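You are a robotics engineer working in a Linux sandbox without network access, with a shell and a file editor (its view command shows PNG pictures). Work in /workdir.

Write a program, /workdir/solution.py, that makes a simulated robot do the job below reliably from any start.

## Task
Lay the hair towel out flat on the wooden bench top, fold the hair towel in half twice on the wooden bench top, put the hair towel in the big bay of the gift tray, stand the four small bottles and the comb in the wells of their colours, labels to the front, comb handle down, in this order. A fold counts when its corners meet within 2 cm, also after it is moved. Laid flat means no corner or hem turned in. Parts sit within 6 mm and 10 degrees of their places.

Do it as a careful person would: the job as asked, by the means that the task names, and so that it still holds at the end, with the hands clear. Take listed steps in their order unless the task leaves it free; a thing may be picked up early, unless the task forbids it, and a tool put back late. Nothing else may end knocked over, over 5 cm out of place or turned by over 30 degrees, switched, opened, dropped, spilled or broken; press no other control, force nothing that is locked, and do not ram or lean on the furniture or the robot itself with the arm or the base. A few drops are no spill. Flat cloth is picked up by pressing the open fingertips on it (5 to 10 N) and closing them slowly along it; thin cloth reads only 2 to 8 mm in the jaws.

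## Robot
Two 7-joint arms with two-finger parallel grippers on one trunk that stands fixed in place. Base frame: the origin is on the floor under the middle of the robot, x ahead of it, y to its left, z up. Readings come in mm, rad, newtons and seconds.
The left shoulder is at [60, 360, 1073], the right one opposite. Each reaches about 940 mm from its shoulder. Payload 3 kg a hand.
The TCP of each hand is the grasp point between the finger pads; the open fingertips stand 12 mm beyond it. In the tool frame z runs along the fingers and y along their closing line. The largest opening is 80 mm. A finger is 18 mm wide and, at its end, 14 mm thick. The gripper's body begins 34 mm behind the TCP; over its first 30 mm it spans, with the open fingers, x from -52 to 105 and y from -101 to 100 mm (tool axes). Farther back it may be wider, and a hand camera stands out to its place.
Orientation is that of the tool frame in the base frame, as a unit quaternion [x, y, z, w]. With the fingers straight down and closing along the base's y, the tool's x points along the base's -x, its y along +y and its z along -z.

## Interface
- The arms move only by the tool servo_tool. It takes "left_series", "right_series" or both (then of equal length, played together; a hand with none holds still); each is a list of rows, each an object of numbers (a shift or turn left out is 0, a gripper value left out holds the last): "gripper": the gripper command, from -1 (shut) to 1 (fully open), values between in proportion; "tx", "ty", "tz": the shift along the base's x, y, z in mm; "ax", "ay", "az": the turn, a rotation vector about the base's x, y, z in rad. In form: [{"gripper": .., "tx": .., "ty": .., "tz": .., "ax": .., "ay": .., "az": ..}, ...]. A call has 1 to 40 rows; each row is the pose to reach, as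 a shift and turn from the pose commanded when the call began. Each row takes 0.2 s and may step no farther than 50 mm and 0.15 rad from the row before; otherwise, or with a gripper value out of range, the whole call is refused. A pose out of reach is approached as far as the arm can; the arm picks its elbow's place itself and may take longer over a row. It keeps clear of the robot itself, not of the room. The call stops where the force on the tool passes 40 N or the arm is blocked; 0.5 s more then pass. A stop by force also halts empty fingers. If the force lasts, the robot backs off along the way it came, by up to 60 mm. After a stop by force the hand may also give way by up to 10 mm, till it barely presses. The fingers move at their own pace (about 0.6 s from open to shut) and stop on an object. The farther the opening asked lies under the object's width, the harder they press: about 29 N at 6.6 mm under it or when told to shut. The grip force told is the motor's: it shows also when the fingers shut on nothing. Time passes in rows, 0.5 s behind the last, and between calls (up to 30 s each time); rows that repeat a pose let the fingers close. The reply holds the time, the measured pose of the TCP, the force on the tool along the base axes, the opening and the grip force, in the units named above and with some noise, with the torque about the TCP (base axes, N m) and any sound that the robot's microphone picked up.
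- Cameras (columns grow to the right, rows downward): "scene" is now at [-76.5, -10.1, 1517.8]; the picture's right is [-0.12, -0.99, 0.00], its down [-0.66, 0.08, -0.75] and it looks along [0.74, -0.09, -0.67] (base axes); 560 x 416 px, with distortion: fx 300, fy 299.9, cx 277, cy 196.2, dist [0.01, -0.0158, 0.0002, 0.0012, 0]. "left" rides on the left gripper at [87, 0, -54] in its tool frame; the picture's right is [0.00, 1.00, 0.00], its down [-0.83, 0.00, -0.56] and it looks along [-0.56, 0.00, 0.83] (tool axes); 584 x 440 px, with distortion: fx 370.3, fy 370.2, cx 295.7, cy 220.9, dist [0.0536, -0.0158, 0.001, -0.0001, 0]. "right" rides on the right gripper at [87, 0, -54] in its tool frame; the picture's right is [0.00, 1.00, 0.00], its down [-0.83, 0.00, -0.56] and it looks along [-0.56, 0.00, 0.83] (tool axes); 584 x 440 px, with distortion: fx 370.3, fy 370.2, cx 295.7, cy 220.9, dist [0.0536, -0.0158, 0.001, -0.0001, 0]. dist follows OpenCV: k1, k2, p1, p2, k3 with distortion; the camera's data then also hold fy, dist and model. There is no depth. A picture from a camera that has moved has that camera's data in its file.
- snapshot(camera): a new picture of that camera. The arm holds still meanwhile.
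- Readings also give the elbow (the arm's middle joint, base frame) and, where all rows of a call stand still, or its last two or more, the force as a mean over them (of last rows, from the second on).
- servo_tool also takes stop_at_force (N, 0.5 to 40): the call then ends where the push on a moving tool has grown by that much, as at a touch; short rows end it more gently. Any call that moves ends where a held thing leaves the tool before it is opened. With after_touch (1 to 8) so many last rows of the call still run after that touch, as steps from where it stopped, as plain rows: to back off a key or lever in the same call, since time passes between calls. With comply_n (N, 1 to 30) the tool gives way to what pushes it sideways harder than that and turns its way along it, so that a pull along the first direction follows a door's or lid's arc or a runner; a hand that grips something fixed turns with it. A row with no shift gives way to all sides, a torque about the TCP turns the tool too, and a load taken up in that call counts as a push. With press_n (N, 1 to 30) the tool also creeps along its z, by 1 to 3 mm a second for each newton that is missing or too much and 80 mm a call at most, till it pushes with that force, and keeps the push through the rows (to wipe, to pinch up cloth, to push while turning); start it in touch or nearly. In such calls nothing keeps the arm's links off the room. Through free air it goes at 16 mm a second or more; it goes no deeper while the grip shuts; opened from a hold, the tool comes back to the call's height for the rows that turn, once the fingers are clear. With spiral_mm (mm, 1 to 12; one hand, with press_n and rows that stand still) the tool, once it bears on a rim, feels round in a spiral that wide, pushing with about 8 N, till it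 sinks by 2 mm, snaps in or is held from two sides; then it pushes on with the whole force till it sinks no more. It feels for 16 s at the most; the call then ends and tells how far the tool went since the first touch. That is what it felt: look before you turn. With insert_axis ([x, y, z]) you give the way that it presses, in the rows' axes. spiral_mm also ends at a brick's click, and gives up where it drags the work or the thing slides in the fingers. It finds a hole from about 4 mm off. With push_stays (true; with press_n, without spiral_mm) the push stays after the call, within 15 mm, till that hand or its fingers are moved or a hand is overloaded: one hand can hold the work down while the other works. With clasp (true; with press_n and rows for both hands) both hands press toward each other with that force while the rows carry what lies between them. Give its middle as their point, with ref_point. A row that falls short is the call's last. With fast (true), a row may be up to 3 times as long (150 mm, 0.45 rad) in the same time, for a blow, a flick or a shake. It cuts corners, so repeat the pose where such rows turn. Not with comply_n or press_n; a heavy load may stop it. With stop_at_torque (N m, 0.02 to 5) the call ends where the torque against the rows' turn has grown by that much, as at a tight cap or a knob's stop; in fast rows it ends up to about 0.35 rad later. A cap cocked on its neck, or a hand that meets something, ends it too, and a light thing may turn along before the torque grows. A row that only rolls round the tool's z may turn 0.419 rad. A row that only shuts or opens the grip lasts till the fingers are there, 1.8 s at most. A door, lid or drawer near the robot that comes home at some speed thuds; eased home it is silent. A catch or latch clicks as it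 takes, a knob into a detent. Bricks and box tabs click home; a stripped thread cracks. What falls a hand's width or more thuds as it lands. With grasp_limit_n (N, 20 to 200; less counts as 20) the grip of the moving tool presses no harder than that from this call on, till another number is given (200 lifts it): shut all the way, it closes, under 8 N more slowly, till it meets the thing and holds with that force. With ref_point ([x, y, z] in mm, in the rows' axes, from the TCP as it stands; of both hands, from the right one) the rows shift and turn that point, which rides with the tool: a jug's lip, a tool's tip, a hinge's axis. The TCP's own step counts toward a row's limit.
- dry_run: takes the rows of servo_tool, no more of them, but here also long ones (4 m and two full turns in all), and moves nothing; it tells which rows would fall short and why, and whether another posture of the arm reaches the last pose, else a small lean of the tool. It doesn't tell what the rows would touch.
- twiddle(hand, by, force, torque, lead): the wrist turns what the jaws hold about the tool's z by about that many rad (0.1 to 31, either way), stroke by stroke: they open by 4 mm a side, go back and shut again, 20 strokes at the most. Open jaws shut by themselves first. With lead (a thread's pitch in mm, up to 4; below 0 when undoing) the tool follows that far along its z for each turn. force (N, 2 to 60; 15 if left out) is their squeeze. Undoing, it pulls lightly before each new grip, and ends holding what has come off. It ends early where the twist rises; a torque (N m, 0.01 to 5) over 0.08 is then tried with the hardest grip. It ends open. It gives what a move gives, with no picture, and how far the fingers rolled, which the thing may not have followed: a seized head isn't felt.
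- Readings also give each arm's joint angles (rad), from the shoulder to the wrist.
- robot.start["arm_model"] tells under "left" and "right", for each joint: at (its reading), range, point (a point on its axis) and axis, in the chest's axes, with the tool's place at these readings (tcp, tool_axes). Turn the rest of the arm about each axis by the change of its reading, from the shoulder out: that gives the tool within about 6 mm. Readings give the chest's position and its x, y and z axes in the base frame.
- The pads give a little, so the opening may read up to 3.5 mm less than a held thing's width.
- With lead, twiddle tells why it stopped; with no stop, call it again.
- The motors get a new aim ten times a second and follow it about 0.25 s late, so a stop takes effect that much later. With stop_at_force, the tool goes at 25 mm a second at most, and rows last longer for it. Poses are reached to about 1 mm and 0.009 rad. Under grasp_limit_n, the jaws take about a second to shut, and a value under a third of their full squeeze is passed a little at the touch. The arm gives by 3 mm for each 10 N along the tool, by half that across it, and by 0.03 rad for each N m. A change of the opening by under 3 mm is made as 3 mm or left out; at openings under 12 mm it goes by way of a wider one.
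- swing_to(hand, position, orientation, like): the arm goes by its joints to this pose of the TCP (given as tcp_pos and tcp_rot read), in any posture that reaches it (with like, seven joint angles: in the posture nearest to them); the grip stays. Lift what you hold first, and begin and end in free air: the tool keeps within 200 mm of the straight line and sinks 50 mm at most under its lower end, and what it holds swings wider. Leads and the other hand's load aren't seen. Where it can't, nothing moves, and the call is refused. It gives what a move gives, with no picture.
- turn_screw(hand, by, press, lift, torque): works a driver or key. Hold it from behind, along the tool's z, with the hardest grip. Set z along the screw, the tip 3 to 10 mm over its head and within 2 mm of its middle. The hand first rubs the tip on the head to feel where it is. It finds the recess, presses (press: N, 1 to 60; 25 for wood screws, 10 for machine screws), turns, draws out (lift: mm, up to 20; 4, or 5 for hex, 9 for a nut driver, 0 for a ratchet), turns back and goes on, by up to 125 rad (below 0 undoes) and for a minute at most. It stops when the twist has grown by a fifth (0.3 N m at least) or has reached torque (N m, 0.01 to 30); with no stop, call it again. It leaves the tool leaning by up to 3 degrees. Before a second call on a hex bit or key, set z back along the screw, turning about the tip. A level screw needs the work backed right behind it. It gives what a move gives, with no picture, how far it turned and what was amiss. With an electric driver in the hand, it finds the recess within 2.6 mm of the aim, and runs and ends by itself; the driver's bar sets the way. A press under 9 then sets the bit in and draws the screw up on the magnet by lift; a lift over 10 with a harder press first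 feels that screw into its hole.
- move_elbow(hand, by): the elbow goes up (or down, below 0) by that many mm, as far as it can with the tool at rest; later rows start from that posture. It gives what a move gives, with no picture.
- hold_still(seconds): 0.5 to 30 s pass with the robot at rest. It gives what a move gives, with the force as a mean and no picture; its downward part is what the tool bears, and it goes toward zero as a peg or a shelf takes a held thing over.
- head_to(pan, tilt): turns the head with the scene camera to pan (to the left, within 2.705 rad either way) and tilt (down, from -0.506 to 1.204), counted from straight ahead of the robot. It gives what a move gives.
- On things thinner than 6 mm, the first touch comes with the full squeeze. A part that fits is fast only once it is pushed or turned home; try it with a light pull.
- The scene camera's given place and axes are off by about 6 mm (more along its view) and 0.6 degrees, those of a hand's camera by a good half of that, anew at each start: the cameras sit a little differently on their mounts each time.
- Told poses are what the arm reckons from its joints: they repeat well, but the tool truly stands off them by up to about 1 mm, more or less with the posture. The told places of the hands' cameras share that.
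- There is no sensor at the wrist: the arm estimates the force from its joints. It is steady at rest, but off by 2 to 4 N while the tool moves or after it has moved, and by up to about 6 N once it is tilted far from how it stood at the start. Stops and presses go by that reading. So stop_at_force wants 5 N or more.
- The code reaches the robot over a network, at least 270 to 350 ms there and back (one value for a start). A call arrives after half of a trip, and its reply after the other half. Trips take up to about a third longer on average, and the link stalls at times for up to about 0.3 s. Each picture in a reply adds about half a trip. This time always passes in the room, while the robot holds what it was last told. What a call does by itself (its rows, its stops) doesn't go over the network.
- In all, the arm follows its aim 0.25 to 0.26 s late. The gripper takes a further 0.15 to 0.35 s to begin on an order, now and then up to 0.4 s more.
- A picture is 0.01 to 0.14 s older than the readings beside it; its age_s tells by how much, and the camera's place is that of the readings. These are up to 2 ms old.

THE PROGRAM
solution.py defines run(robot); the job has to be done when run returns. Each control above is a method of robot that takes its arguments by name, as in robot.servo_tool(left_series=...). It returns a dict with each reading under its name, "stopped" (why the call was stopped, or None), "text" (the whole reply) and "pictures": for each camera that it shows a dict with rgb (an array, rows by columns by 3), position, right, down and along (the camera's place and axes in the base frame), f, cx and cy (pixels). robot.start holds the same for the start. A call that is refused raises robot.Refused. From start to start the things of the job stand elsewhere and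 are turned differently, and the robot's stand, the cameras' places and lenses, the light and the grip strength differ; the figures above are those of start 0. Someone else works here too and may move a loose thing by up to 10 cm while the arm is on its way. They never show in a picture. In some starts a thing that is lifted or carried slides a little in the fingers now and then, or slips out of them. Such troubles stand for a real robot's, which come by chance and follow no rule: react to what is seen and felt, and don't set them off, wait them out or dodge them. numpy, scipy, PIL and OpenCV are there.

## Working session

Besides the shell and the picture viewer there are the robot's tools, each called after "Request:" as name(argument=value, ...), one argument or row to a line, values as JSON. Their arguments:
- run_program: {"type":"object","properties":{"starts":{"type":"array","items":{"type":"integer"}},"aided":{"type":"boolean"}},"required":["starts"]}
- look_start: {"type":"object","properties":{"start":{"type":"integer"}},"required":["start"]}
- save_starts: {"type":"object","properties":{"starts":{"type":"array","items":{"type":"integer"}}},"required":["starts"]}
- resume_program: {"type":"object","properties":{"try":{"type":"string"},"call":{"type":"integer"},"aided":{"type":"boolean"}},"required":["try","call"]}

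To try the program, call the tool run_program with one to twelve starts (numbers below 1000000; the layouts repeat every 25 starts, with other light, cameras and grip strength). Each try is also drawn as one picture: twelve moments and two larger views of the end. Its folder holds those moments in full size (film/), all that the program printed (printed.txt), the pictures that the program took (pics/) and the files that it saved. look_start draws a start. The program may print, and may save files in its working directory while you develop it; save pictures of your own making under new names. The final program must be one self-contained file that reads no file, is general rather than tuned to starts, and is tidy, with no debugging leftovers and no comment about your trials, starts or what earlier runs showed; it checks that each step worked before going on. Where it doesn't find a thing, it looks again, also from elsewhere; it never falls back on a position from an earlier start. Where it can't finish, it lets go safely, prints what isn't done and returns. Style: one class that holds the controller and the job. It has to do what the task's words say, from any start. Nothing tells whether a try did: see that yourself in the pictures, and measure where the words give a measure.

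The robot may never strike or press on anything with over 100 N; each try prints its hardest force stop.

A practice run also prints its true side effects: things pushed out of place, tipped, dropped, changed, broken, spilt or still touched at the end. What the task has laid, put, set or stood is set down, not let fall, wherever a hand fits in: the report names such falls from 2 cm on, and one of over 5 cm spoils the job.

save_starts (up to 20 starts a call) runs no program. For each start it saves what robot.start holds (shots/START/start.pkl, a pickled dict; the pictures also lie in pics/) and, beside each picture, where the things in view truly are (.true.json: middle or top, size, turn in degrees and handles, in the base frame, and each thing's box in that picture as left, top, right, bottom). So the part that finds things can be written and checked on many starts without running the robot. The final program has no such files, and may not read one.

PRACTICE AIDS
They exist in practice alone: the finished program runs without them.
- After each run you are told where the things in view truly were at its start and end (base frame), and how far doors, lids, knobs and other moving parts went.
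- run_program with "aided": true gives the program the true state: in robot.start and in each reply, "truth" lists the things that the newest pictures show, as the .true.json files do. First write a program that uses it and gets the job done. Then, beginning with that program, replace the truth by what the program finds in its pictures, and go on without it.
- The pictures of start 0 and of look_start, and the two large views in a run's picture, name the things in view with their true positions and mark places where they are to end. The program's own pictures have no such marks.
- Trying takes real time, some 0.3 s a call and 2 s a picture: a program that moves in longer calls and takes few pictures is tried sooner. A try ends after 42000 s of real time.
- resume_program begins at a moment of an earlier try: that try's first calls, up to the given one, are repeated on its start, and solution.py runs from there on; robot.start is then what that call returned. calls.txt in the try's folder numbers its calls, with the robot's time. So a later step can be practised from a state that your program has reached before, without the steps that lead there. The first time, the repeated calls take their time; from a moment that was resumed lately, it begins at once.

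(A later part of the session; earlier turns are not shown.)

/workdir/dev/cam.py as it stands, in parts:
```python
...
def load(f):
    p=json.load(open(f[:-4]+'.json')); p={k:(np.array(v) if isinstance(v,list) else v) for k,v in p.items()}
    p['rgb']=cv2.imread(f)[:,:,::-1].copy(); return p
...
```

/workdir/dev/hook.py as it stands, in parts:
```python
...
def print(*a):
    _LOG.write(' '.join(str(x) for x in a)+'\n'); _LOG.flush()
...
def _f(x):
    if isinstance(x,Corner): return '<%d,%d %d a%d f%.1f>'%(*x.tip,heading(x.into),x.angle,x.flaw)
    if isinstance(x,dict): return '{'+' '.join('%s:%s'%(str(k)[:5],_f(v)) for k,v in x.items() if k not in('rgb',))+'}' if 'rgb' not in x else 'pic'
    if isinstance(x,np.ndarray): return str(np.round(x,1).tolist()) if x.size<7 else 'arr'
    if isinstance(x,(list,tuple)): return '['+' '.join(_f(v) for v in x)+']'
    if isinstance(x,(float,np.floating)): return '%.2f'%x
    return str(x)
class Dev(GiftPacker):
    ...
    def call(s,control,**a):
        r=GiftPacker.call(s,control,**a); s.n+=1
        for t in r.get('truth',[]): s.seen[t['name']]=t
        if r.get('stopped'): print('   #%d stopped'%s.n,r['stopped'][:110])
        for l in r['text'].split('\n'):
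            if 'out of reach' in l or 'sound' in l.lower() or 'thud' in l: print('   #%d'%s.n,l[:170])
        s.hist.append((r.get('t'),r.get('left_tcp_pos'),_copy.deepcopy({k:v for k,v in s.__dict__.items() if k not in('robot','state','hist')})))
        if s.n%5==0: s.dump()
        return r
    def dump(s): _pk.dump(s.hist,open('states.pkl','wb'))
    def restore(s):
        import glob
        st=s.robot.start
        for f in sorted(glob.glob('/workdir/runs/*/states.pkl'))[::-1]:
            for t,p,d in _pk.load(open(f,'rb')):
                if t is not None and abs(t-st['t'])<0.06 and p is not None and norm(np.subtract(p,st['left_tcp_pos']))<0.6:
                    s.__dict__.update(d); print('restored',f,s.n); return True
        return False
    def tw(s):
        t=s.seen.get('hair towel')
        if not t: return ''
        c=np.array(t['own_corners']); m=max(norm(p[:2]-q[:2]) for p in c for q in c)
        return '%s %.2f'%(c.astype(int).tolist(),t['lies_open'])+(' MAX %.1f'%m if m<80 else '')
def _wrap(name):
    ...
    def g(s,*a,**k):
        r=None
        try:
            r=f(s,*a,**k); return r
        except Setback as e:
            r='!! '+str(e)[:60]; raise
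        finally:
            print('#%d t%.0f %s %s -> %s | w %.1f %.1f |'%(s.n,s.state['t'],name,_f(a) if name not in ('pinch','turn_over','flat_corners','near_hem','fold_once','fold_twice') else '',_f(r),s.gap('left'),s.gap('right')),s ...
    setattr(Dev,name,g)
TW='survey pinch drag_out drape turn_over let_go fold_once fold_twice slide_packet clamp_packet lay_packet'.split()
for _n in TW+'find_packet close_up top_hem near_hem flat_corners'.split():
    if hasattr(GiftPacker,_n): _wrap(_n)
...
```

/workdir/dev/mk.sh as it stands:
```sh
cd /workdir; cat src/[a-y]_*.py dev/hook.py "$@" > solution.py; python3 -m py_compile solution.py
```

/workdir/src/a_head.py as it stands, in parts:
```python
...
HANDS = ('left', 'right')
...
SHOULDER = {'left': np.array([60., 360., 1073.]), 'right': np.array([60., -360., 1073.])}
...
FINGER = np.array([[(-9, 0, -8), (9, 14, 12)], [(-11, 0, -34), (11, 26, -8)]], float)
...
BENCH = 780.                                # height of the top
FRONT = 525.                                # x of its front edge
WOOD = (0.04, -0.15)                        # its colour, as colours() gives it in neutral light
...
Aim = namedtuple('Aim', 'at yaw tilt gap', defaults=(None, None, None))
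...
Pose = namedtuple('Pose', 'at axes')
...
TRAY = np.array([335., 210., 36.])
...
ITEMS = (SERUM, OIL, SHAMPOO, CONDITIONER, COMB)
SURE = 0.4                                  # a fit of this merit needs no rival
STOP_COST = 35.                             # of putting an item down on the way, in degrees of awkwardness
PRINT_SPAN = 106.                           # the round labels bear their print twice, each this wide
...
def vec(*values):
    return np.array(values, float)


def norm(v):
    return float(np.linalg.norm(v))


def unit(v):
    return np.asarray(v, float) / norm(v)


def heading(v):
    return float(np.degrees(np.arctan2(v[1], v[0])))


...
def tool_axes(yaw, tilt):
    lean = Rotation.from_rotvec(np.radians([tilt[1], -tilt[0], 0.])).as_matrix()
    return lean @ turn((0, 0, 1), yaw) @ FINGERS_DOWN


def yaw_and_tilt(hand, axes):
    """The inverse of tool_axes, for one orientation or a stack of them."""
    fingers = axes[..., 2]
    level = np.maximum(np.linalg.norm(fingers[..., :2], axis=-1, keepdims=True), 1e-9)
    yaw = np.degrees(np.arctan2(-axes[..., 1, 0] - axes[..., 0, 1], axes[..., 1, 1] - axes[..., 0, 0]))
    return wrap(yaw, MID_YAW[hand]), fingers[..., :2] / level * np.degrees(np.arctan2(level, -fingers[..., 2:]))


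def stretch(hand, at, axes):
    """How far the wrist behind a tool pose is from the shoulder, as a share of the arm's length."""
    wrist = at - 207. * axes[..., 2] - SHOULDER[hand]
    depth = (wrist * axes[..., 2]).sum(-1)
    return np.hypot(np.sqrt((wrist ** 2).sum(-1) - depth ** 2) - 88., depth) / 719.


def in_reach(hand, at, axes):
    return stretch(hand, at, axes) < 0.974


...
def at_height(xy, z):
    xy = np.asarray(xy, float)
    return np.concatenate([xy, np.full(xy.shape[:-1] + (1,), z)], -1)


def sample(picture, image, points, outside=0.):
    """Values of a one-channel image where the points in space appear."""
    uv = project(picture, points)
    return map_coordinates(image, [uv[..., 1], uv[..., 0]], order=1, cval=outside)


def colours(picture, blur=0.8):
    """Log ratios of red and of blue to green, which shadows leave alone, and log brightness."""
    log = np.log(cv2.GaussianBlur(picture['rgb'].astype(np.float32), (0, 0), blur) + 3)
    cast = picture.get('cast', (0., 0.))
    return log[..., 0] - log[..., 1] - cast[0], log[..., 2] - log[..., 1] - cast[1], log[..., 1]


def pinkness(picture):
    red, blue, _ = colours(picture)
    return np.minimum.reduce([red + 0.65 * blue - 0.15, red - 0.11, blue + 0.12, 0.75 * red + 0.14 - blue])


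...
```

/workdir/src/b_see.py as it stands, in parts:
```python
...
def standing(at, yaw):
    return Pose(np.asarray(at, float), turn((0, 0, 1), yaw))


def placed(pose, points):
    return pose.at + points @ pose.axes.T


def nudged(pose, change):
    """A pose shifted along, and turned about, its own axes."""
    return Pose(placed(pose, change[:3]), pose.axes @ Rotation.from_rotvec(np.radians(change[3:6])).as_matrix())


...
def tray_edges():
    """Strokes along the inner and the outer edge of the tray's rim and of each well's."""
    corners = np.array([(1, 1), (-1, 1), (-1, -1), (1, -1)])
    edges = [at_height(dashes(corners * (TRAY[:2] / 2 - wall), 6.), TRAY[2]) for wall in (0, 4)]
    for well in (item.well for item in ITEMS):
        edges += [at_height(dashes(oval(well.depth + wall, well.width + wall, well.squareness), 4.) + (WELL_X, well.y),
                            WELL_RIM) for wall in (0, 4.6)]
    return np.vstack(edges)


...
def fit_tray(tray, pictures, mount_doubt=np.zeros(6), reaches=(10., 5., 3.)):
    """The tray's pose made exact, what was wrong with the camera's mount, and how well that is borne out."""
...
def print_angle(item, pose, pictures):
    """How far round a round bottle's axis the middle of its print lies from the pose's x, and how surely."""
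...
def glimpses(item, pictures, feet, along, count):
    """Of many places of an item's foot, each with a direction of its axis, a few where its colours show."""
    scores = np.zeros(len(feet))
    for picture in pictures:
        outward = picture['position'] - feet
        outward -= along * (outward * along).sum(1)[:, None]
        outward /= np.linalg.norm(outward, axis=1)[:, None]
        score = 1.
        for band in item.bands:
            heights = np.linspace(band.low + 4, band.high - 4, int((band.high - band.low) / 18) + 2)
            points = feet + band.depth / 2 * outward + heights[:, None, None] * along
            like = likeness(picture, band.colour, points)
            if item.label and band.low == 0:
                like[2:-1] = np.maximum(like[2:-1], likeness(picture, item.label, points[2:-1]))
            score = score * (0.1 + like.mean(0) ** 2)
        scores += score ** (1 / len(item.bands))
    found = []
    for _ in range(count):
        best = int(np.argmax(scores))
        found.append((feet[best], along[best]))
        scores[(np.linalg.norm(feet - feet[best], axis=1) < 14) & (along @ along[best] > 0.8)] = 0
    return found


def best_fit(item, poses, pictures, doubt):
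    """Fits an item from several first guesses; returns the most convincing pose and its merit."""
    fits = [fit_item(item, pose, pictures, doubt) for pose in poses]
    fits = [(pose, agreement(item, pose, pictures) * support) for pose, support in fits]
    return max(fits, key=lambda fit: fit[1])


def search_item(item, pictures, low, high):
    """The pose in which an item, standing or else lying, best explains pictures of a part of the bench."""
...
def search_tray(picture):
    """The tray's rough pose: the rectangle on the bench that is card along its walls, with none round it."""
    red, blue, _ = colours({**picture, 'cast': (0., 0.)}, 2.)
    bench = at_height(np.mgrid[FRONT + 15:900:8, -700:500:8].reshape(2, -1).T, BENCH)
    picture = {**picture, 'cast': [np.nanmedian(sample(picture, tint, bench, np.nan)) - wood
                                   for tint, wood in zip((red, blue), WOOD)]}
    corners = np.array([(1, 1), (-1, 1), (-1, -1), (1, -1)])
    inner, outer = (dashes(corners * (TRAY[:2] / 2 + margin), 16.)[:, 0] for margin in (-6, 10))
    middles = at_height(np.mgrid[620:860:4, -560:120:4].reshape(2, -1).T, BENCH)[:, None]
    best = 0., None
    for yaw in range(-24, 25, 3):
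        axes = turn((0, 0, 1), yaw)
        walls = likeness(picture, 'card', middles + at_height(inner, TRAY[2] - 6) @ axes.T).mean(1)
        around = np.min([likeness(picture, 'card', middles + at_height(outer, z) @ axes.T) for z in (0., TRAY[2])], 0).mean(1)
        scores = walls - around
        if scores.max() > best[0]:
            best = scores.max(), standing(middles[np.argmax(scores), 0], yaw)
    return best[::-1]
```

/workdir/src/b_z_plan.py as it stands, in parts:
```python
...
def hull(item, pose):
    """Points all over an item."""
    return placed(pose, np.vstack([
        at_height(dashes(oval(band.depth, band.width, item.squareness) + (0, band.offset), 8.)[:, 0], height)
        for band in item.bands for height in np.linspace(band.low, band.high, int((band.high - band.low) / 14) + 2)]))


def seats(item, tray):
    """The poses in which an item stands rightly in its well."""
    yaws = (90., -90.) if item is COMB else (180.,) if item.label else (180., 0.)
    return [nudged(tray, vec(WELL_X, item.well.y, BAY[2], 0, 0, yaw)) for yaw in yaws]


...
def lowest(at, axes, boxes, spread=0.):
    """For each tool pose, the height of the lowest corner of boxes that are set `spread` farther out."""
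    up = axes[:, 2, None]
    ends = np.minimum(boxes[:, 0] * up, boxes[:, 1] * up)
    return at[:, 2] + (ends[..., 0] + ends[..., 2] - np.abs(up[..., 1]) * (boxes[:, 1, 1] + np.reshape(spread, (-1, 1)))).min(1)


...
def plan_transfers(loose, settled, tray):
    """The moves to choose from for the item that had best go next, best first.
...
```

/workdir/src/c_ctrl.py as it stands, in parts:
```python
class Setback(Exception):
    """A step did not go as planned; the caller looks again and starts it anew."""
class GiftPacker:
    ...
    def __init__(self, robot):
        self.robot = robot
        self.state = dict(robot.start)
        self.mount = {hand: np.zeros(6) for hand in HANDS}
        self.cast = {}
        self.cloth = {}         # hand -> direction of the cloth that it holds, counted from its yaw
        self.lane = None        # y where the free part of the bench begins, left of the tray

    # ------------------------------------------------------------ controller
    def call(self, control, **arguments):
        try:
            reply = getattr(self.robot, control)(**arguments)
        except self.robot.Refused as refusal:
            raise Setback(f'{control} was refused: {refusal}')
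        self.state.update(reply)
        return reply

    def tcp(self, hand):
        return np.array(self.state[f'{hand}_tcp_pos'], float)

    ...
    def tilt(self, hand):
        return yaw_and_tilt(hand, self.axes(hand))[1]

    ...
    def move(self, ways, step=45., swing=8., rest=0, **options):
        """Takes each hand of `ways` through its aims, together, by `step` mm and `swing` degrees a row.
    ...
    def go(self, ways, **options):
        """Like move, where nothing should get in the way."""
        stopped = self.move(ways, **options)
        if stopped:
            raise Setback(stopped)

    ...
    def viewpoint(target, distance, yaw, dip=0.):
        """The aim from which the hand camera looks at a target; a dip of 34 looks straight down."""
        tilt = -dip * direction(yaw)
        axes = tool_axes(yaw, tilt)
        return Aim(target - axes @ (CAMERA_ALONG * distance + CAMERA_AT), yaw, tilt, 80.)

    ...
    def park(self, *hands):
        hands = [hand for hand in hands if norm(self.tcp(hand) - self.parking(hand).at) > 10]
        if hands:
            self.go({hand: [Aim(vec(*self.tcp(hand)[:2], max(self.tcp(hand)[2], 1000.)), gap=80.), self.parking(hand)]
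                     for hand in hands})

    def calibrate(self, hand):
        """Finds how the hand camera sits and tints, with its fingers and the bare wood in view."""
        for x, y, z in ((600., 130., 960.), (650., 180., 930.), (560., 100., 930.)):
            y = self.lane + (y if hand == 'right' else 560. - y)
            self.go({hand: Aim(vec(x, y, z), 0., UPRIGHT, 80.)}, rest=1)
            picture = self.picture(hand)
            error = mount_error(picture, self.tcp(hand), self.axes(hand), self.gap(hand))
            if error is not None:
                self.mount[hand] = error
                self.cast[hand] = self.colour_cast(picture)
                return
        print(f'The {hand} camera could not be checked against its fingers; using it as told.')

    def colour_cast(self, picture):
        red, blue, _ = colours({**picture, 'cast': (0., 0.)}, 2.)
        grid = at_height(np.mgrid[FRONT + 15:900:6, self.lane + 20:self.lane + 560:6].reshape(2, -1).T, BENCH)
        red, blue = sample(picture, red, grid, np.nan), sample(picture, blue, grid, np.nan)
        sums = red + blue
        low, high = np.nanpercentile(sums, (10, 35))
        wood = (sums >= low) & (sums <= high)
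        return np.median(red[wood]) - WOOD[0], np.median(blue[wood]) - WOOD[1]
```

```bash
cd /workdir && python3 - <<'E'
s=open('src/b_see.py').read()
i=s.index("    red, blue, _ = colours({**picture, 'cast': (0., 0.)}, 2.)\n    bench"); j=s.index("    corners = np.array([(1, 1), (-1, 1), (-1, -1), (1, -1)])\n    inner, outer")
s=s[:i]+s[j:]
s=s.replace("""    best = 0., None
    for yaw in range(-24, 25, 3):""","""    found = []
    for yaw in range(-24, 25, 3):""").replace("""        scores = walls - around
        if scores.max() > best[0]:
            best = scores.max(), standing(middles[np.argmax(scores), 0], yaw)
    return best[::-1]
""","""        found.append((standing(middles[np.argmax(walls - around), 0], yaw), np.max(walls - around)))
    return max(found, key=lambda fit: fit[1])
""").replace("""with none round it.\"\"\"""","""with none round it.\"\"\"""")
open('src/b_see.py','w').write(s)
s=open('src/c_ctrl.py').read()
i=s.index("    def colour_cast")
s=s[:i]+'''    def look_at(self, target, distance, yaw, dip):
        """A picture of a target by the right hand, which leans as far as its reach needs."""
        aims = [self.viewpoint(target, distance, yaw, less) for less in np.arange(dip, -21., -5.)]
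        self.go({'right': next((aim for aim in aims if in_reach('right', aim.at, tool_axes(yaw, aim.tilt))), aims[-1])}, rest=2)
        return self.picture('right')

    # ------------------------------------------------------------ the tray

    def glance_at_tray(self):
        """Finds the tray roughly, with the head camera."""
        self.park(*HANDS)
        for pan in (-0.25, 0.1, -0.6):
            self.call('head_to', pan=pan, tilt=0.75)
            picture = self.picture('scene')
            tray, score = search_tray({**picture, 'cast': colour_cast(picture, -700., 500.)})
            if score > 0.45:
                self.tray = tray
                return
        raise Setback('the tray is not to be seen')

    def measure_tray(self):
        """Finds the tray exactly, and with it how the right hand's camera sits."""
        for _ in range(3):
            pictures = [self.look_at(placed(self.tray, vec(25, 0, 20)), 430., 0., 10.)]
            rough, score = search_tray(pictures[0])
            if score > 0.45:
                pictures += [self.look_at(placed(rough, vec(x, 0, 22)), *view)
                             for x, view in ((55, (330., 90., 0.)), (95, (300., -50., 0.)), (120, (230., 0., 10.)))]
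                tray, error, support = fit_tray(rough, pictures, vec(1, 1.2, 2, 0.4, 0.4, 0.3), (14., 7., 3.))
                if support > TRAY_SUPPORT:
                    self.tray, self.mount['right'] = tray, self.mount['right'] + error
                    return
            self.glance_at_tray()
        raise Setback('the tray cannot be made out')

    @property
    def lane(self):
        """y where the free part of the bench begins, left of the tray."""
        return max(placed(self.tray, TRAY / 2 * (end, 1, 0))[1] for end in (-1, 1))
'''
s=s.replace("        self.lane = None        # y where the free part of the bench begins, left of the tray\n","        self.tray = None\n")
s=s.replace("self.cast[hand] = self.colour_cast(picture)","self.cast[hand] = colour_cast(picture, self.lane + 35, self.lane + 560)")
open('src/c_ctrl.py','w').write(s)
s=open('src/a_head.py').read()
s=s.replace('''def pinkness(picture):''','''def colour_cast(picture, right, left):
    """A camera's tint, from a stretch of the bench between two values of y that is mostly bare."""
    grid = at_height(np.mgrid[FRONT + 15:900:6, right:left:6].reshape(2, -1).T, BENCH)
    red, blue = (sample(picture, tint, grid, np.nan) for tint in colours({**picture, 'cast': (0., 0.)}, 2.)[:2])
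    low, high = np.nanpercentile(red + blue, (10, 35))
    wood = (red + blue >= low) & (red + blue <= high)
    return np.median(red[wood]) - WOOD[0], np.median(blue[wood]) - WOOD[1]


def pinkness(picture):''')
s=s.replace("STOP_COST =","TRAY_SUPPORT = 0.35                         # the least share of the tray's edges that a fit must find\nSTOP_COST =")
open('src/a_head.py','w').write(s)
E
cat > src/g_items.py <<'E'

    # ------------------------------------------------------------ bottles and comb

    def find_items(self, items, known):
        """The poses of those of the items that can be found; known ones are kept where they are borne out."""
        poses, merits = {}, {}
        for y in (-260., 0., 260., -480.):
            middle = vec(650., self.tray.at[1] + y, BENCH + 30)
            pictures = [self.look_at(middle, 480., 0., 15.), self.look_at(middle, 430., 70., 0.)]
            for item in items:
                if merits.get(item, 0.) > FOUND:
                    continue
                if item in known and y == -260.:
                    pose, merit = best_fit(item, [known[item]], pictures, (2, 2, 1, 0, 0, 0))
                    print('  keep', item.name, _f(pose.at - known[item].at), _f(merit))
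                    if merit > FOUND and norm(pose.at - known[item].at) < 4:
                        poses[item], merits[item] = known[item], merit
                        continue
                pose, merit = search_item(item, pictures, (FRONT - 10, middle[1] - 230), (900, middle[1] + 200))
                print('  search', item.name, _f(pose.at), _f(pose.axes[:, 2]), _f(heading(pose.axes[:, 0])), _f(merit))
                if merit > max(merits.get(item, 0.), FOUND / 2):
                    poses[item], merits[item] = pose, merit
            if all(merits.get(item, 0.) > FOUND for item in items):
                break
        return poses

    def inspect(self, item, pose, lean=0.):
        """An item's pose from two close views, a round bottle's x out of its print; None if it is not there."""
        target = placed(pose, vec(0, 0, 50))
        target[2] = max(target[2], BENCH + 60)
        yaws = sorted((-10., 75.), key=lambda yaw: abs(yaw - self.yaw('right')))
        pictures = [self.look_at(target, 260., yaw, -5.) for yaw in yaws]
        upright, oval_section = pose.axes[2, 2] > 0.7, item.squareness > 2
        spins = [0] if not oval_section else range(0, 360, 30 if upright else 90)
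        lean = lean if upright else 3.
        pose, merit = best_fit(item, [nudged(pose, vec(0, 0, 0, 0, 0, spin)) for spin in spins], pictures,
                               (4, 4, 4, lean, lean, (10 if upright else 4) * oval_section))
        sure = 0.
        if not oval_section:
            angle, sure = print_angle(item, pose, pictures)
            pose = nudged(pose, vec(0, 0, 0, 0, 0, angle))
        print('  inspect', item.name, _f(pose.at), _f(pose.axes[:, 2] * 57.3), _f(heading(pose.axes[:, 0])), _f(merit), _f(sure), self.tr(item))
        return pose if merit > FOUND else None

    @staticmethod
    def holding(pose, grip, shift=np.zeros(3), gap=None):
        """The right hand's aim for a grip on an item in a pose."""
        return Aim(placed(pose, grip.at) + shift, *yaw_and_tilt('right', pose.axes @ grip.axes), gap)

    def held_pose(self, grip):
        axes = self.axes('right') @ grip.axes.T
        return Pose(self.tcp('right') - axes @ grip.at, axes)

    def grip_on(self, pose):
        return Pose((self.tcp('right') - pose.at) @ pose.axes, pose.axes.T @ self.axes('right'))

    @staticmethod
    def way_down(aim, height):
        """Aims that lead from a height down to an aim: straight down where the reach allows, else from the front."""
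        axes = tool_axes(aim.yaw, aim.tilt)
        inward = vec(*unit((SHOULDER['right'] - aim.at)[:2]), 0)
        way = [aim]
        for z in np.linspace(aim.at[2], max(height, aim.at[2]), 5)[1:]:
            above = [vec(*aim.at[:2], z) + back * inward for back in range(0, 150, 5)]
            way.insert(0, aim._replace(at=next((at for at in above if stretch('right', at, axes) < 0.985), above[-1])))
        return way

    def rise(self, height):
        """Lifts the right hand to a height, as straight up as its reach allows."""
        here = Aim(self.tcp('right'), self.yaw('right'), self.tilt('right'))
        if height > here.at[2] + 5:
            self.go({'right': self.way_down(here, height)[-2::-1]}, step=30.)

    def pick_up(self, transfer, pose):
        """Grips an item as planned; returns the pose that it had and the grip that the hand has on it."""
        item, grip, gap = transfer.item, transfer.grip, transfer.width + 14
        aim = self.holding(pose, grip)
        tips = lowest(aim.at[None], tool_axes(aim.yaw, aim.tilt)[None], FINGER, gap / 2)[0]
        above = vec(0, 0, hull(item, pose)[:, 2].max() + 10 - tips)
        self.go({'right': self.way_down(self.holding(pose, grip, above, gap), CLEAR + 50)}, rest=2)
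        seen, merit = best_fit(item, [pose], [self.picture('right')], (1.5, 1.5, 0.5, 0, 0, 2 * (item.squareness > 2)))
        print('  hover', item.name, _f(seen.at - pose.at), _f(heading(seen.axes[:, 0])), _f(merit), self.tr(item))
        if merit < FOUND or norm(seen.at - pose.at) > 5:
            raise Setback(f'the {item.name} is not where it was')
        self.go({'right': self.holding(seen, grip)}, step=20., rest=1, stop_at_force=12.)
        grip = self.grip_on(seen)
        self.call('servo_tool', right_series=[{'gripper': -1.}] * 2, grasp_limit_n=25.)
        print('  shut', _f(self.gap('right')), _f(transfer.width), _f(self.state['right_grip_force']), _f(self.state['right_ft_force']))
        if not -5 < self.gap('right') - transfer.width < 3:
            raise Setback(f'the fingers missed the {item.name}')
        # The pads bring the item to the middle between them.
        closing = transfer.grip.axes[:, 1]
        return seen, Pose(grip.at + closing * (closing @ (transfer.grip.at - grip.at)), grip.axes)

    def check_grip(self, item, grip, picture):
        """The grip as a picture of the held item shows it, for it may have slid."""
        pose = self.held_pose(grip)
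        seen, merit = best_fit(item, [pose], [picture], (1, 1, 1, 1, 1, 0))
        print('  held', item.name, _f(seen.at - pose.at), _f((seen.axes[:, 2] - pose.axes[:, 2]) * 57.3), _f(merit), _f(pose.at), self.tr(item))
        return self.grip_on(seen)

    def set_down(self, item, grip, goal, depth):
        """Lowers the held item into a pose that lies `depth` under a rim, and lets it go there."""
        in_tray = goal.at[0] > placed(self.tray, vec(90, 0, 0))[0] and abs(goal.at[1] - self.tray.at[1]) < 105
        above = vec(0, 0, depth + 12)
        for _ in range(3):
            self.go({'right': self.holding(goal, grip, above)}, rest=2)
            picture = self.picture('right')
            grip = self.check_grip(item, grip, picture)
            if in_tray:
                tray, _, support = fit_tray(self.tray, [picture], reaches=(8., 4.))
                seat = min(seats(item, tray), key=lambda seat: norm(seat.axes - goal.axes))
                print('  tray', _f(seat.at - goal.at), _f(support), _f(seat.at))
                goal = seat
            self.go({'right': self.holding(goal, grip, above - (0, 0, 6))}, rest=1)
            stopped = self.move({'right': self.holding(goal, grip)}, step=2.5, stop_at_force=6.)
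            print('  down', stopped, _f(self.held_pose(grip).at - goal.at), _f(self.state['right_ft_force']))
            if self.held_pose(grip).at[2] < goal.at[2] + 8:
                gap = self.gap('right') + 14
                self.call('servo_tool', right_series=[{'gripper': gap / 40. - 1}] * 3)
                return
        raise Setback(f'the {item.name} does not go in')

    def transfer(self, transfer, pose, others):
        """Takes an item from where it is to the goal; if that fails, it is put back."""
        item, goal = transfer.item, transfer.goal
        pose, grip = self.pick_up(transfer, pose)
        height = max([BENCH + 60] + [hull(*other)[:, 2].max() for other in others]) + 15 + grip.at[2]
        try:
            self.rise(height)
            way = self.way_down(self.holding(goal, grip, vec(0, 0, 36)), height)
            self.go({'right': way[0]._replace(at=way[0].at - (40, 0, 0))}, step=35.)
            self.go({'right': way}, step=35.)
            self.set_down(item, grip, goal, 24.)
        except Setback:
            if self.gap('right') > transfer.width - 5:
                self.rise(height)
                self.go({'right': self.way_down(self.holding(pose, grip, vec(0, 0, 36)), height)}, step=35.)
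                self.set_down(item, grip, pose, 24.)
            raise

    def seated(self, item, pose):
        return pose is not None and any(
            norm(pose.at - seat.at) < 5 and np.degrees(Rotation.from_matrix(seat.axes.T @ pose.axes).magnitude()) < 8
            for seat in seats(item, self.tray))

    def stand_items(self):
        """Stands every item in its well."""
        loose, settled = {}, {}
        for _ in range(16):
            if len(settled) == len(ITEMS):
                return
            try:
                loose = self.find_items([item for item in ITEMS if item not in settled], loose)
                inspected = set()
                while (choice := plan_transfers(loose, settled, self.tray)) and choice[0].item not in inspected:
                    item = choice[0].item
                    inspected.add(item)
                    loose[item] = self.inspect(item, loose[item])
                    if loose[item] is None:
                        del loose[item]
                        raise Setback(f'the {item.name} is not where it seemed to be')
                if not choice:
                    raise Setback('no grip can be found')
                transfer = choice[0]
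                item = transfer.item
                print('PLAN', item.name, _f(transfer.cost), _f(transfer.width), _f(transfer.grip.at), _f(self.holding(loose[item], transfer.grip)), _f(self.holding(transfer.goal, transfer.grip)))
                pose = loose.pop(item)
                self.transfer(transfer, pose, {**loose, **settled}.items())
                self.rise(CLEAR + 50)
                if self.seated(item, transfer.goal):
                    pose = self.inspect(item, transfer.goal, 3.)
                    if self.seated(item, pose):
                        settled[item] = pose
            except Setback as setback:
                print(f'Standing the things in their wells: {setback}.')
                self.rise(CLEAR + 50)
E
python3 - <<'E'
s=open('/workdir/src/a_head.py').read()
s=s.replace("SURE = 0.4 ","CLEAR = 925.                                # nothing that the job handles stands taller than this\nFOUND = 0.2                                 # a fit of less merit is doubtful\nSURE = 0.4 ")
open('/workdir/src/a_head.py','w').write(s)
s=open('/workdir/dev/hook.py').read()
s=s.replace("    def tw(s):","""    def tr(s,item):
        t=s.seen.get({'shampoo':'mini shampoo','conditioner':'mini conditioner','serum':'hair serum'}.get(item.name,item.name))
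        return '' if not t else '| T %s z%s y%s t%s'%(t['centre'][:2],t['foot_top_z'][0],t['yaw'],t['tilt'])
    def tw(s):""")
s=s.replace("'find_packet close_up top_hem near_hem flat_corners'","'find_packet close_up top_hem near_hem flat_corners measure_tray transfer'").replace("'fold_once','fold_twice') else","'fold_once','fold_twice','transfer') else")
open('/workdir/dev/hook.py','w').write(s)
E
cat > dev/b3.py <<'E'
def run(robot):
    j=Dev(robot)
    for t in robot.start.get('truth',[]): j.seen[t['name']]=t
    if not j.restore():
        j.glance_at_tray(); print('rough',_f(j.tray.at))
        j.calibrate('right'); j.measure_tray()
    print('tray',_f(j.tray.at),_f(heading(j.tray.axes[:,0])),'mount',j.mount['right'].tolist(),'cast',j.cast['right'])
    try: j.stand_items()
    finally: j.dump()
    j.park('right')
E
sh dev/mk.sh dev/b3.py
```

```text
(no output)
```

Request:
run_program(
  starts=[0,2,3,7],
  aided=true,
)

```text
start 0: the program crashed; ended at 12 s after 5 calls; force stops 0; side effects: none; picture: runs/033_start0/film.png
truly, at the start (base frame, mm): hair towel middle [697.0, -17.0, 808.0], its own corners [[811.0, -5.0, 783.0], [679.0, -41.0, 783.0], [643.0, 95.0, 783.0], [702.0, -101.0, 783.0]], 21% lying open; wooden bench top top [770.0, -250.0, 780.0], turned -90.0 degrees; big bay of the gift tray top [667.0, -340.0, 784.0], turned -90.0 degrees; mini shampoo middle [574.0, -681.0, 833.0], turned 14.0 degrees; mini conditioner middle [628.0, -595.0, 841.0], turned -105.0 degrees; hair oil middle [719.0, -581.0, 821.0], turned 129.0 degrees; hair serum middle [568.0, -615.0, 833.0], turned -90.0 degrees; comb middle [568.0, -559.0, 855.0], turned -90.0 degrees
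truly, at the end (base frame, mm): hair towel middle [697.0, -17.0, 808.0], its own corners [[811.0, -5.0, 783.0], [679.0, -41.0, 783.0], [643.0, 95.0, 783.0], [702.0, -101.0, 783.0]], 21% lying open; wooden bench top top [770.0, -250.0, 780.0], turned -90.0 degrees; big bay of the gift tray top [667.0, -340.0, 784.0], turned -90.0 degrees; mini shampoo middle [574.0, -681.0, 833.0], turned 14.0 degrees; mini conditioner middle [628.0, -595.0, 841.0], turned -105.0 degrees; hair oil middle [719.0, -581.0, 821.0], turned 129.0 degrees; hair serum middle [568.0, -615.0, 833.0], turned -90.0 degrees; comb middle [568.0, -559.0, 855.0], turned -90.0 degrees; gift tray middle [705.0, -340.0, 798.0], turned -90.0 degrees
Traceback (most recent call last):
  File "solution.py", line 1444, in run
    j.calibrate('right'); j.measure_tray()
    ~~~~~~~~~~~^^^^^^^^^
  File "solution.py", line 836, in calibrate
    picture = self.picture(hand)
  File "solution.py", line 809, in picture
    picture = self.call('snapshot', camera=camera)['pictures'][camera]
              ~~~~~~~~~^^^^^^^^^^^^^^^^^^^^^^^^^^^
  File "solution.py", line 1401, in call
    if s.n%5==0: s.dump()
                 ~~~~~~^^
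  File "solution.py", line 1403, in dump
    def dump(s): _pk.dump(s.hist,open('states.pkl','wb'))
                 ~~~~~~~~^^^^^^^^^^^^^^^^^^^^^^^^^^^^^^^^
_pickle.PicklingError: Can't pickle <class '<run_path>.Pose'>: import of module '<run_path>' failed

start 2: the program crashed; ended at 13 s after 5 calls; force stops 0; side effects: none; picture: runs/033_start2/film.png
truly, at the start (base frame, mm): hair towel middle [710.0, 88.0, 809.0], its own corners [[823.0, 117.0, 783.0], [687.0, 71.0, 784.0], [616.0, 182.0, 784.0], [710.0, 5.0, 783.0]], 20% lying open; wooden bench top top [770.0, -150.0, 780.0], turned -90.0 degrees; big bay of the gift tray top [667.0, -240.0, 784.0], turned -90.0 degrees; mini shampoo middle [696.0, -483.0, 833.0], turned 106.0 degrees; mini conditioner middle [628.0, -495.0, 841.0], turned -105.0 degrees; hair oil middle [697.0, -386.0, 821.0], turned -82.0 degrees; hair serum middle [568.0, -515.0, 833.0], turned -90.0 degrees; comb middle [568.0, -459.0, 855.0], turned -90.0 degrees; kit board middle [600.0, -455.0, 795.0], turned -90.0 degrees; lab beaker middle [995.0, 225.0, 827.0], turned 180.0 degrees
truly, at the end (base frame, mm): hair towel middle [710.0, 88.0, 809.0], its own corners [[823.0, 117.0, 783.0], [687.0, 71.0, 784.0], [616.0, 182.0, 784.0], [710.0, 5.0, 783.0]], 20% lying open; wooden bench top top [770.0, -150.0, 780.0], turned -90.0 degrees; big bay of the gift tray top [667.0, -240.0, 784.0], turned -90.0 degrees; mini shampoo middle [696.0, -483.0, 833.0], turned 106.0 degrees; mini conditioner middle [628.0, -495.0, 841.0], turned -105.0 degrees; hair oil middle [697.0, -386.0, 821.0], turned -82.0 degrees; hair serum middle [568.0, -515.0, 833.0], turned -90.0 degrees; comb middle [568.0, -459.0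, 855.0], turned -90.0 degrees; gift tray middle [705.0, -240.0, 798.0], turned -90.0 degrees
Traceback (most recent call last):
  File "solution.py", line 1444, in run
    j.calibrate('right'); j.measure_tray()
    ~~~~~~~~~~~^^^^^^^^^
  File "solution.py", line 836, in calibrate
    picture = self.picture(hand)
  File "solution.py", line 809, in picture
    picture = self.call('snapshot', camera=camera)['pictures'][camera]
              ~~~~~~~~~^^^^^^^^^^^^^^^^^^^^^^^^^^^
  File "solution.py", line 1401, in call
    if s.n%5==0: s.dump()
                 ~~~~~~^^
  File "solution.py", line 1403, in dump
    def dump(s): _pk.dump(s.hist,open('states.pkl','wb'))
                 ~~~~~~~~^^^^^^^^^^^^^^^^^^^^^^^^^^^^^^^^
_pickle.PicklingError: Can't pickle <class '<run_path>.Pose'>: import of module '<run_path>' failed

start 3: the program crashed; ended at 13 s after 5 calls; force stops 0; side effects: none; picture: runs/033_start3/film.png
truly, at the start (base frame, mm): hair towel middle [704.0, 199.0, 810.0], its own corners [[799.0, 265.0, 783.0], [688.0, 172.0, 784.0], [593.0, 249.0, 783.0], [826.0, 199.0, 788.0]], 19% lying open; wooden bench top top [770.0, -50.0, 780.0], turned -90.0 degrees; big bay of the gift tray top [667.0, -140.0, 784.0], turned -90.0 degrees; mini shampoo middle [725.0, -377.0, 833.0], turned 123.0 degrees; mini conditioner middle [628.0, -395.0, 841.0], turned -105.0 degrees; hair oil middle [562.0, -492.0, 821.0], turned -17.0 degrees; hair serum middle [568.0, -415.0, 833.0], turned -90.0 degrees; comb middle [568.0, -359.0, 855.0], turned -90.0 degrees; kit board middle [600.0, -355.0, 795.0], turned -90.0 degrees; gift tray middle [705.0, -140.0, 798.0], turned -90.0 degrees
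truly, at the end (base frame, mm): hair towel middle [704.0, 199.0, 810.0], its own corners [[799.0, 265.0, 783.0], [688.0, 172.0, 784.0], [593.0, 249.0, 783.0], [826.0, 199.0, 788.0]], 19% lying open; wooden bench top top [770.0, -50.0, 780.0], turned -90.0 degrees; big bay of the gift tray top [667.0, -140.0, 784.0], turned -90.0 degrees; mini shampoo middle [725.0, -377.0, 833.0], turned 123.0 degrees; mini conditioner middle [628.0, -395.0, 841.0], turned -105.0 degrees; hair oil middle [562.0, -492.0, 821.0], turned -17.0 degrees; hair serum middle [568.0, -415.0, 833.0], turned -90.0 degrees; comb middle [568.0, -359.0, 855.0], turned -90.0 degrees; gift tray middle [705.0, -140.0, 798.0], turned -90.0 degrees
Traceback (most recent call last):
  File "solution.py", line 1444, in run
    j.calibrate('right'); j.measure_tray()
    ~~~~~~~~~~~^^^^^^^^^
  File "solution.py", line 836, in calibrate
    picture = self.picture(hand)
  File "solution.py", line 809, in picture
    picture = self.call('snapshot', camera=camera)['pictures'][camera]
              ~~~~~~~~~^^^^^^^^^^^^^^^^^^^^^^^^^^^
  File "solution.py", line 1401, in call
    if s.n%5==0: s.dump()
                 ~~~~~~^^
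  File "solution.py", line 1403, in dump
    def dump(s): _pk.dump(s.hist,open('states.pkl','wb'))
                 ~~~~~~~~^^^^^^^^^^^^^^^^^^^^^^^^^^^^^^^^
_pickle.PicklingError: Can't pickle <class '<run_path>.Pose'>: import of module '<run_path>' failed

start 7: the program crashed; ended at 13 s after 5 calls; force stops 0; side effects: none; picture: runs/033_start7/film.png
truly, at the start (base frame, mm): hair towel middle [720.0, 80.0, 810.0], its own corners [[822.0, 130.0, 783.0], [700.0, 52.0, 783.0], [613.0, 145.0, 783.0], [844.0, 68.0, 787.0]], 19% lying open; wooden bench top top [770.0, -150.0, 780.0], turned -90.0 degrees; big bay of the gift tray top [667.0, -240.0, 784.0], turned -90.0 degrees; mini shampoo middle [641.0, -613.0, 798.0], turned 2.0 degrees; mini conditioner middle [624.0, -493.0, 841.0], turned -105.0 degrees; hair oil middle [734.0, -442.0, 821.0], turned -175.0 degrees; hair serum middle [564.0, -512.0, 833.0], turned -90.0 degrees; comb middle [564.0, -456.0, 855.0], turned -90.0 degrees; kit board middle [596.0, -452.0, 795.0], turned -90.0 degrees
truly, at the end (base frame, mm): hair towel middle [720.0, 80.0, 810.0], its own corners [[822.0, 130.0, 783.0], [700.0, 52.0, 783.0], [613.0, 145.0, 783.0], [844.0, 68.0, 787.0]], 19% lying open; wooden bench top top [770.0, -150.0, 780.0], turned -90.0 degrees; big bay of the gift tray top [667.0, -240.0, 784.0], turned -90.0 degrees; mini shampoo middle [641.0, -613.0, 798.0], turned 2.0 degrees; mini conditioner middle [624.0, -493.0, 841.0], turned -105.0 degrees; hair oil middle [734.0, -442.0, 821.0], turned -175.0 degrees; hair serum middle [564.0, -512.0, 833.0], turned -90.0 degrees; comb middle [564.0, -456.0, 855.0], turned -90.0 degrees; gift tray middle [705.0, -240.0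, 798.0], turned -90.0 degrees
Traceback (most recent call last):
  File "solution.py", line 1444, in run
    j.calibrate('right'); j.measure_tray()
    ~~~~~~~~~~~^^^^^^^^^
  File "solution.py", line 836, in calibrate
    picture = self.picture(hand)
  File "solution.py", line 809, in picture
    picture = self.call('snapshot', camera=camera)['pictures'][camera]
              ~~~~~~~~~^^^^^^^^^^^^^^^^^^^^^^^^^^^
  File "solution.py", line 1401, in call
    if s.n%5==0: s.dump()
                 ~~~~~~^^
  File "solution.py", line 1403, in dump
    def dump(s): _pk.dump(s.hist,open('states.pkl','wb'))
                 ~~~~~~~~^^^^^^^^^^^^^^^^^^^^^^^^^^^^^^^^
_pickle.PicklingError: Can't pickle <class '<run_path>.Pose'>: import of module '<run_path>' failed
```

```bash
cd /workdir && python3 - <<'E'
s=open('dev/hook.py').read()
s=s.replace("_copy.deepcopy({k:v for k,v in s.__dict__.items() if k not in('robot','state','hist')})","_copy.deepcopy({k:(tuple(v) if isinstance(v,Pose) else v) for k,v in s.__dict__.items() if k not in('robot','state','hist')})")
s=s.replace("s.__dict__.update(d); print('restored',f,s.n); return True","""s.__dict__.update(d); print('restored',f,s.n)
                    s.tray=Pose(*d['tray']) if d.get('tray') else standing((705,d['lane']-105,780),0) if d.get('lane') else None
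                    s.mount={h:m if len(m)==6 else np.insert(m,3,(0,0)) for h,m in s.mount.items()}
                    return True""")
s=s.replace("""            for t,p,d in _pk.load(open(f,'rb')):""","""            try: H=_pk.load(open(f,'rb'))
            except Exception: continue
            for t,p,d in H:""")
s=s.replace("""        st=s.robot.start
""","""        st=s.robot.start
        if st['t']<0.01: return False
""")
open('dev/hook.py','w').write(s)
E
sh dev/mk.sh dev/b3.py
```

```text
(no output)
```

Request:
run_program(
  starts=[0,2,3,7],
  aided=true,
)

```text
start 0: the program ran to its end; ended at 400 s after 201 calls; force stops 0; side effects: none; picture: runs/034_start0/film.png
truly, at the start (base frame, mm): hair towel middle [697.0, -17.0, 808.0], its own corners [[811.0, -5.0, 783.0], [679.0, -41.0, 783.0], [643.0, 95.0, 783.0], [702.0, -101.0, 783.0]], 21% lying open; wooden bench top top [770.0, -250.0, 780.0], turned -90.0 degrees; big bay of the gift tray top [667.0, -340.0, 784.0], turned -90.0 degrees; mini shampoo middle [574.0, -681.0, 833.0], turned 14.0 degrees; mini conditioner middle [628.0, -595.0, 841.0], turned -105.0 degrees; hair oil middle [719.0, -581.0, 821.0], turned 129.0 degrees; hair serum middle [568.0, -615.0, 833.0], turned -90.0 degrees; comb middle [568.0, -559.0, 855.0], turned -90.0 degrees
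truly, at the end (base frame, mm): hair towel middle [697.0, -17.0, 808.0], its own corners [[811.0, -5.0, 783.0], [679.0, -41.0, 783.0], [643.0, 95.0, 783.0], [702.0, -101.0, 783.0]], 21% lying open; wooden bench top top [770.0, -250.0, 780.0], turned -90.0 degrees; big bay of the gift tray top [666.0, -338.0, 784.0], turned -90.0 degrees; mini shampoo middle [832.0, -261.0, 837.0], turned -91.0 degrees; mini conditioner middle [833.0, -310.0, 837.0], turned -89.0 degrees; hair oil middle [832.0, -355.0, 825.0], turned -176.0 degrees; hair serum middle [833.0, -389.0, 829.0], turned -180.0 degrees; comb middle [572.0, -650.0, 790.0], turned -11.0 degrees; kit board middle [600.0, -555.0, 795.0], turned -90.0 degrees
truly, parts that move: flip lid turns from 0 (shut) to 165 (open) degrees: 0 at the start, 0 to 0 on the way, 0 at the end; flip lid turns from 0 (shut) to 165 (open) degrees: 0 at the start, 0 to 0 on the way, 0 at the end; flip lid turns from 0 (shut) to 165 (open) degrees: 0 at the start, 0 to 0 on the way, 0 at the end; flip lid turns from 0 (shut) to 165 (open) degrees: 0 at the start, 0 to 0 on the way, 0 at the end; flip lid turns from 0 (shut) to 165 (open) degrees: -0 at the start, -0 to -0 on the way, -0 at the end

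start 2: the program ran to its end; ended at 410 s after 201 calls; force stops 0; side effects: none; picture: runs/034_start2/film.png
truly, at the start (base frame, mm): hair towel middle [710.0, 88.0, 809.0], its own corners [[823.0, 117.0, 783.0], [687.0, 71.0, 784.0], [616.0, 182.0, 784.0], [710.0, 5.0, 783.0]], 20% lying open; wooden bench top top [770.0, -150.0, 780.0], turned -90.0 degrees; big bay of the gift tray top [667.0, -240.0, 784.0], turned -90.0 degrees; mini shampoo middle [696.0, -483.0, 833.0], turned 106.0 degrees; mini conditioner middle [628.0, -495.0, 841.0], turned -105.0 degrees; hair oil middle [697.0, -386.0, 821.0], turned -82.0 degrees; hair serum middle [568.0, -515.0, 833.0], turned -90.0 degrees; comb middle [568.0, -459.0, 855.0], turned -90.0 degrees; kit board middle [600.0, -455.0, 795.0], turned -90.0 degrees; lab beaker middle [995.0, 225.0, 827.0], turned 180.0 degrees
truly, at the end (base frame, mm): hair towel middle [710.0, 88.0, 809.0], its own corners [[823.0, 117.0, 783.0], [687.0, 71.0, 784.0], [616.0, 182.0, 784.0], [710.0, 5.0, 783.0]], 20% lying open; wooden bench top top [770.0, -150.0, 780.0], turned -90.0 degrees; big bay of the gift tray top [665.0, -241.0, 784.0], turned -90.0 degrees; mini shampoo middle [696.0, -483.0, 833.0], turned 106.0 degrees; mini conditioner middle [628.0, -495.0, 841.0], turned -105.0 degrees; hair oil middle [831.0, -259.0, 825.0], turned -39.0 degrees; hair serum middle [568.0, -515.0, 833.0], turned -90.0 degrees; comb middle [568.0, -459.0, 855.0], turned -90.0 degrees; kit board middle [600.0, -455.0, 795.0], turned -90.0 degrees
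truly, parts that move: flip lid turns from 0 (shut) to 165 (open) degrees: 0 at the start, 0 to 0 on the way, 0 at the end; flip lid turns from 0 (shut) to 165 (open) degrees: 0 at the start, 0 to 0 on the way, 0 at the end; flip lid turns from 0 (shut) to 165 (open) degrees: 0 at the start, 0 to 0 on the way, 0 at the end; flip lid turns from 0 (shut) to 165 (open) degrees: 0 at the start, 0 to 0 on the way, 0 at the end; flip lid turns from 0 (shut) to 165 (open) degrees: 0 at the start, 0 to 0 on the way, 0 at the end; flip lid turns from 0 (shut) to 165 (open) degrees: 0 at the start, 0 to 0 on the way, 0 at the end

start 3: the program ran to its end; ended at 595 s after 288 calls; force stops 1, the hardest at 40 N; side effects: none; picture: runs/034_start3/film.png
truly, at the start (base frame, mm): hair towel middle [704.0, 199.0, 810.0], its own corners [[799.0, 265.0, 783.0], [688.0, 172.0, 784.0], [593.0, 249.0, 783.0], [826.0, 199.0, 788.0]], 19% lying open; wooden bench top top [770.0, -50.0, 780.0], turned -90.0 degrees; big bay of the gift tray top [667.0, -140.0, 784.0], turned -90.0 degrees; mini shampoo middle [725.0, -377.0, 833.0], turned 123.0 degrees; mini conditioner middle [628.0, -395.0, 841.0], turned -105.0 degrees; hair oil middle [562.0, -492.0, 821.0], turned -17.0 degrees; hair serum middle [568.0, -415.0, 833.0], turned -90.0 degrees; comb middle [568.0, -359.0, 855.0], turned -90.0 degrees; kit board middle [600.0, -355.0, 795.0], turned -90.0 degrees; gift tray middle [705.0, -140.0, 798.0], turned -90.0 degrees
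truly, at the end (base frame, mm): hair towel middle [704.0, 199.0, 810.0], its own corners [[799.0, 265.0, 783.0], [688.0, 172.0, 784.0], [593.0, 249.0, 783.0], [826.0, 199.0, 788.0]], 19% lying open; wooden bench top top [770.0, -50.0, 780.0], turned -90.0 degrees; big bay of the gift tray top [666.0, -140.0, 784.0], turned -90.0 degrees; mini shampoo middle [831.0, -64.0, 837.0], turned -90.0 degrees; mini conditioner middle [832.0, -113.0, 837.0], turned -90.0 degrees; hair oil middle [832.0, -157.0, 825.0], turned 0.0 degrees; hair serum middle [832.0, -192.0, 829.0], turned 177.0 degrees; comb middle [566.0, -453.0, 793.0], turned 87.0 degrees; kit board middle [600.0, -355.0, 795.0], turned -90.0 degrees
truly, parts that move: flip lid turns from 0 (shut) to 165 (open) degrees: 0 at the start, 0 to 0 on the way, 0 at the end; flip lid turns from 0 (shut) to 165 (open) degrees: 0 at the start, 0 to 0 on the way, 0 at the end; flip lid turns from 0 (shut) to 165 (open) degrees: 0 at the start, 0 to 0 on the way, 0 at the end; flip lid turns from 0 (shut) to 165 (open) degrees: 0 at the start, 0 to 0 on the way, 0 at the end; flip lid turns from 0 (shut) to 165 (open) degrees: 0 at the start, 0 to 0 on the way, 0 at the end; flip lid turns from 0 (shut) to 165 (open) degrees: 0 at the start, 0 to 0 on the way, 0 at the end

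start 7: the program ran to its end; ended at 628 s after 296 calls; force stops 0; side effects: none; picture: runs/034_start7/film.png
truly, at the start (base frame, mm): hair towel middle [720.0, 80.0, 810.0], its own corners [[822.0, 130.0, 783.0], [700.0, 52.0, 783.0], [613.0, 145.0, 783.0], [844.0, 68.0, 787.0]], 19% lying open; wooden bench top top [770.0, -150.0, 780.0], turned -90.0 degrees; big bay of the gift tray top [667.0, -240.0, 784.0], turned -90.0 degrees; mini shampoo middle [641.0, -613.0, 798.0], turned 2.0 degrees; mini conditioner middle [624.0, -493.0, 841.0], turned -105.0 degrees; hair oil middle [734.0, -442.0, 821.0], turned -175.0 degrees; hair serum middle [564.0, -512.0, 833.0], turned -90.0 degrees; comb middle [564.0, -456.0, 855.0], turned -90.0 degrees; kit board middle [596.0, -452.0, 795.0], turned -90.0 degrees
truly, at the end (base frame, mm): hair towel middle [720.0, 80.0, 810.0], its own corners [[822.0, 130.0, 783.0], [700.0, 52.0, 783.0], [613.0, 145.0, 783.0], [844.0, 68.0, 787.0]], 19% lying open; wooden bench top top [770.0, -150.0, 780.0], turned -90.0 degrees; big bay of the gift tray top [667.0, -238.0, 784.0], turned -90.0 degrees; mini shampoo middle [832.0, -162.0, 837.0], turned -91.0 degrees; mini conditioner middle [833.0, -210.0, 837.0], turned -89.0 degrees; hair oil middle [833.0, -254.0, 825.0], turned -178.0 degrees; hair serum middle [833.0, -289.0, 829.0], turned -180.0 degrees; comb middle [564.0, -552.0, 793.0], turned 90.0 degrees; kit board middle [596.0, -452.0, 795.0], turned -90.0 degrees
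truly, parts that move: flip lid turns from 0 (shut) to 165 (open) degrees: 0 at the start, 0 to 0 on the way, 0 at the end; flip lid turns from 0 (shut) to 165 (open) degrees: 0 at the start, 0 to 0 on the way, 0 at the end; flip lid turns from 0 (shut) to 165 (open) degrees: 0 at the start, 0 to 0 on the way, 0 at the end; flip lid turns from 0 (shut) to 165 (open) degrees: 0 at the start, 0 to 0 on the way, 0 at the end; top drawer unit drawer slides from 0 (shut) to 455 (open) mm: 0 at the start, 0 to 0 on the way, 0 at the end; flip lid turns from 0 (shut) to 165 (open) degrees: 0 at the start, 0 to 0 on the way, 0 at the end; flip lid turns from 0 (shut) to 165 (open) degrees: -0 at the start, -0 to -0 on the way, -0 at the end
```

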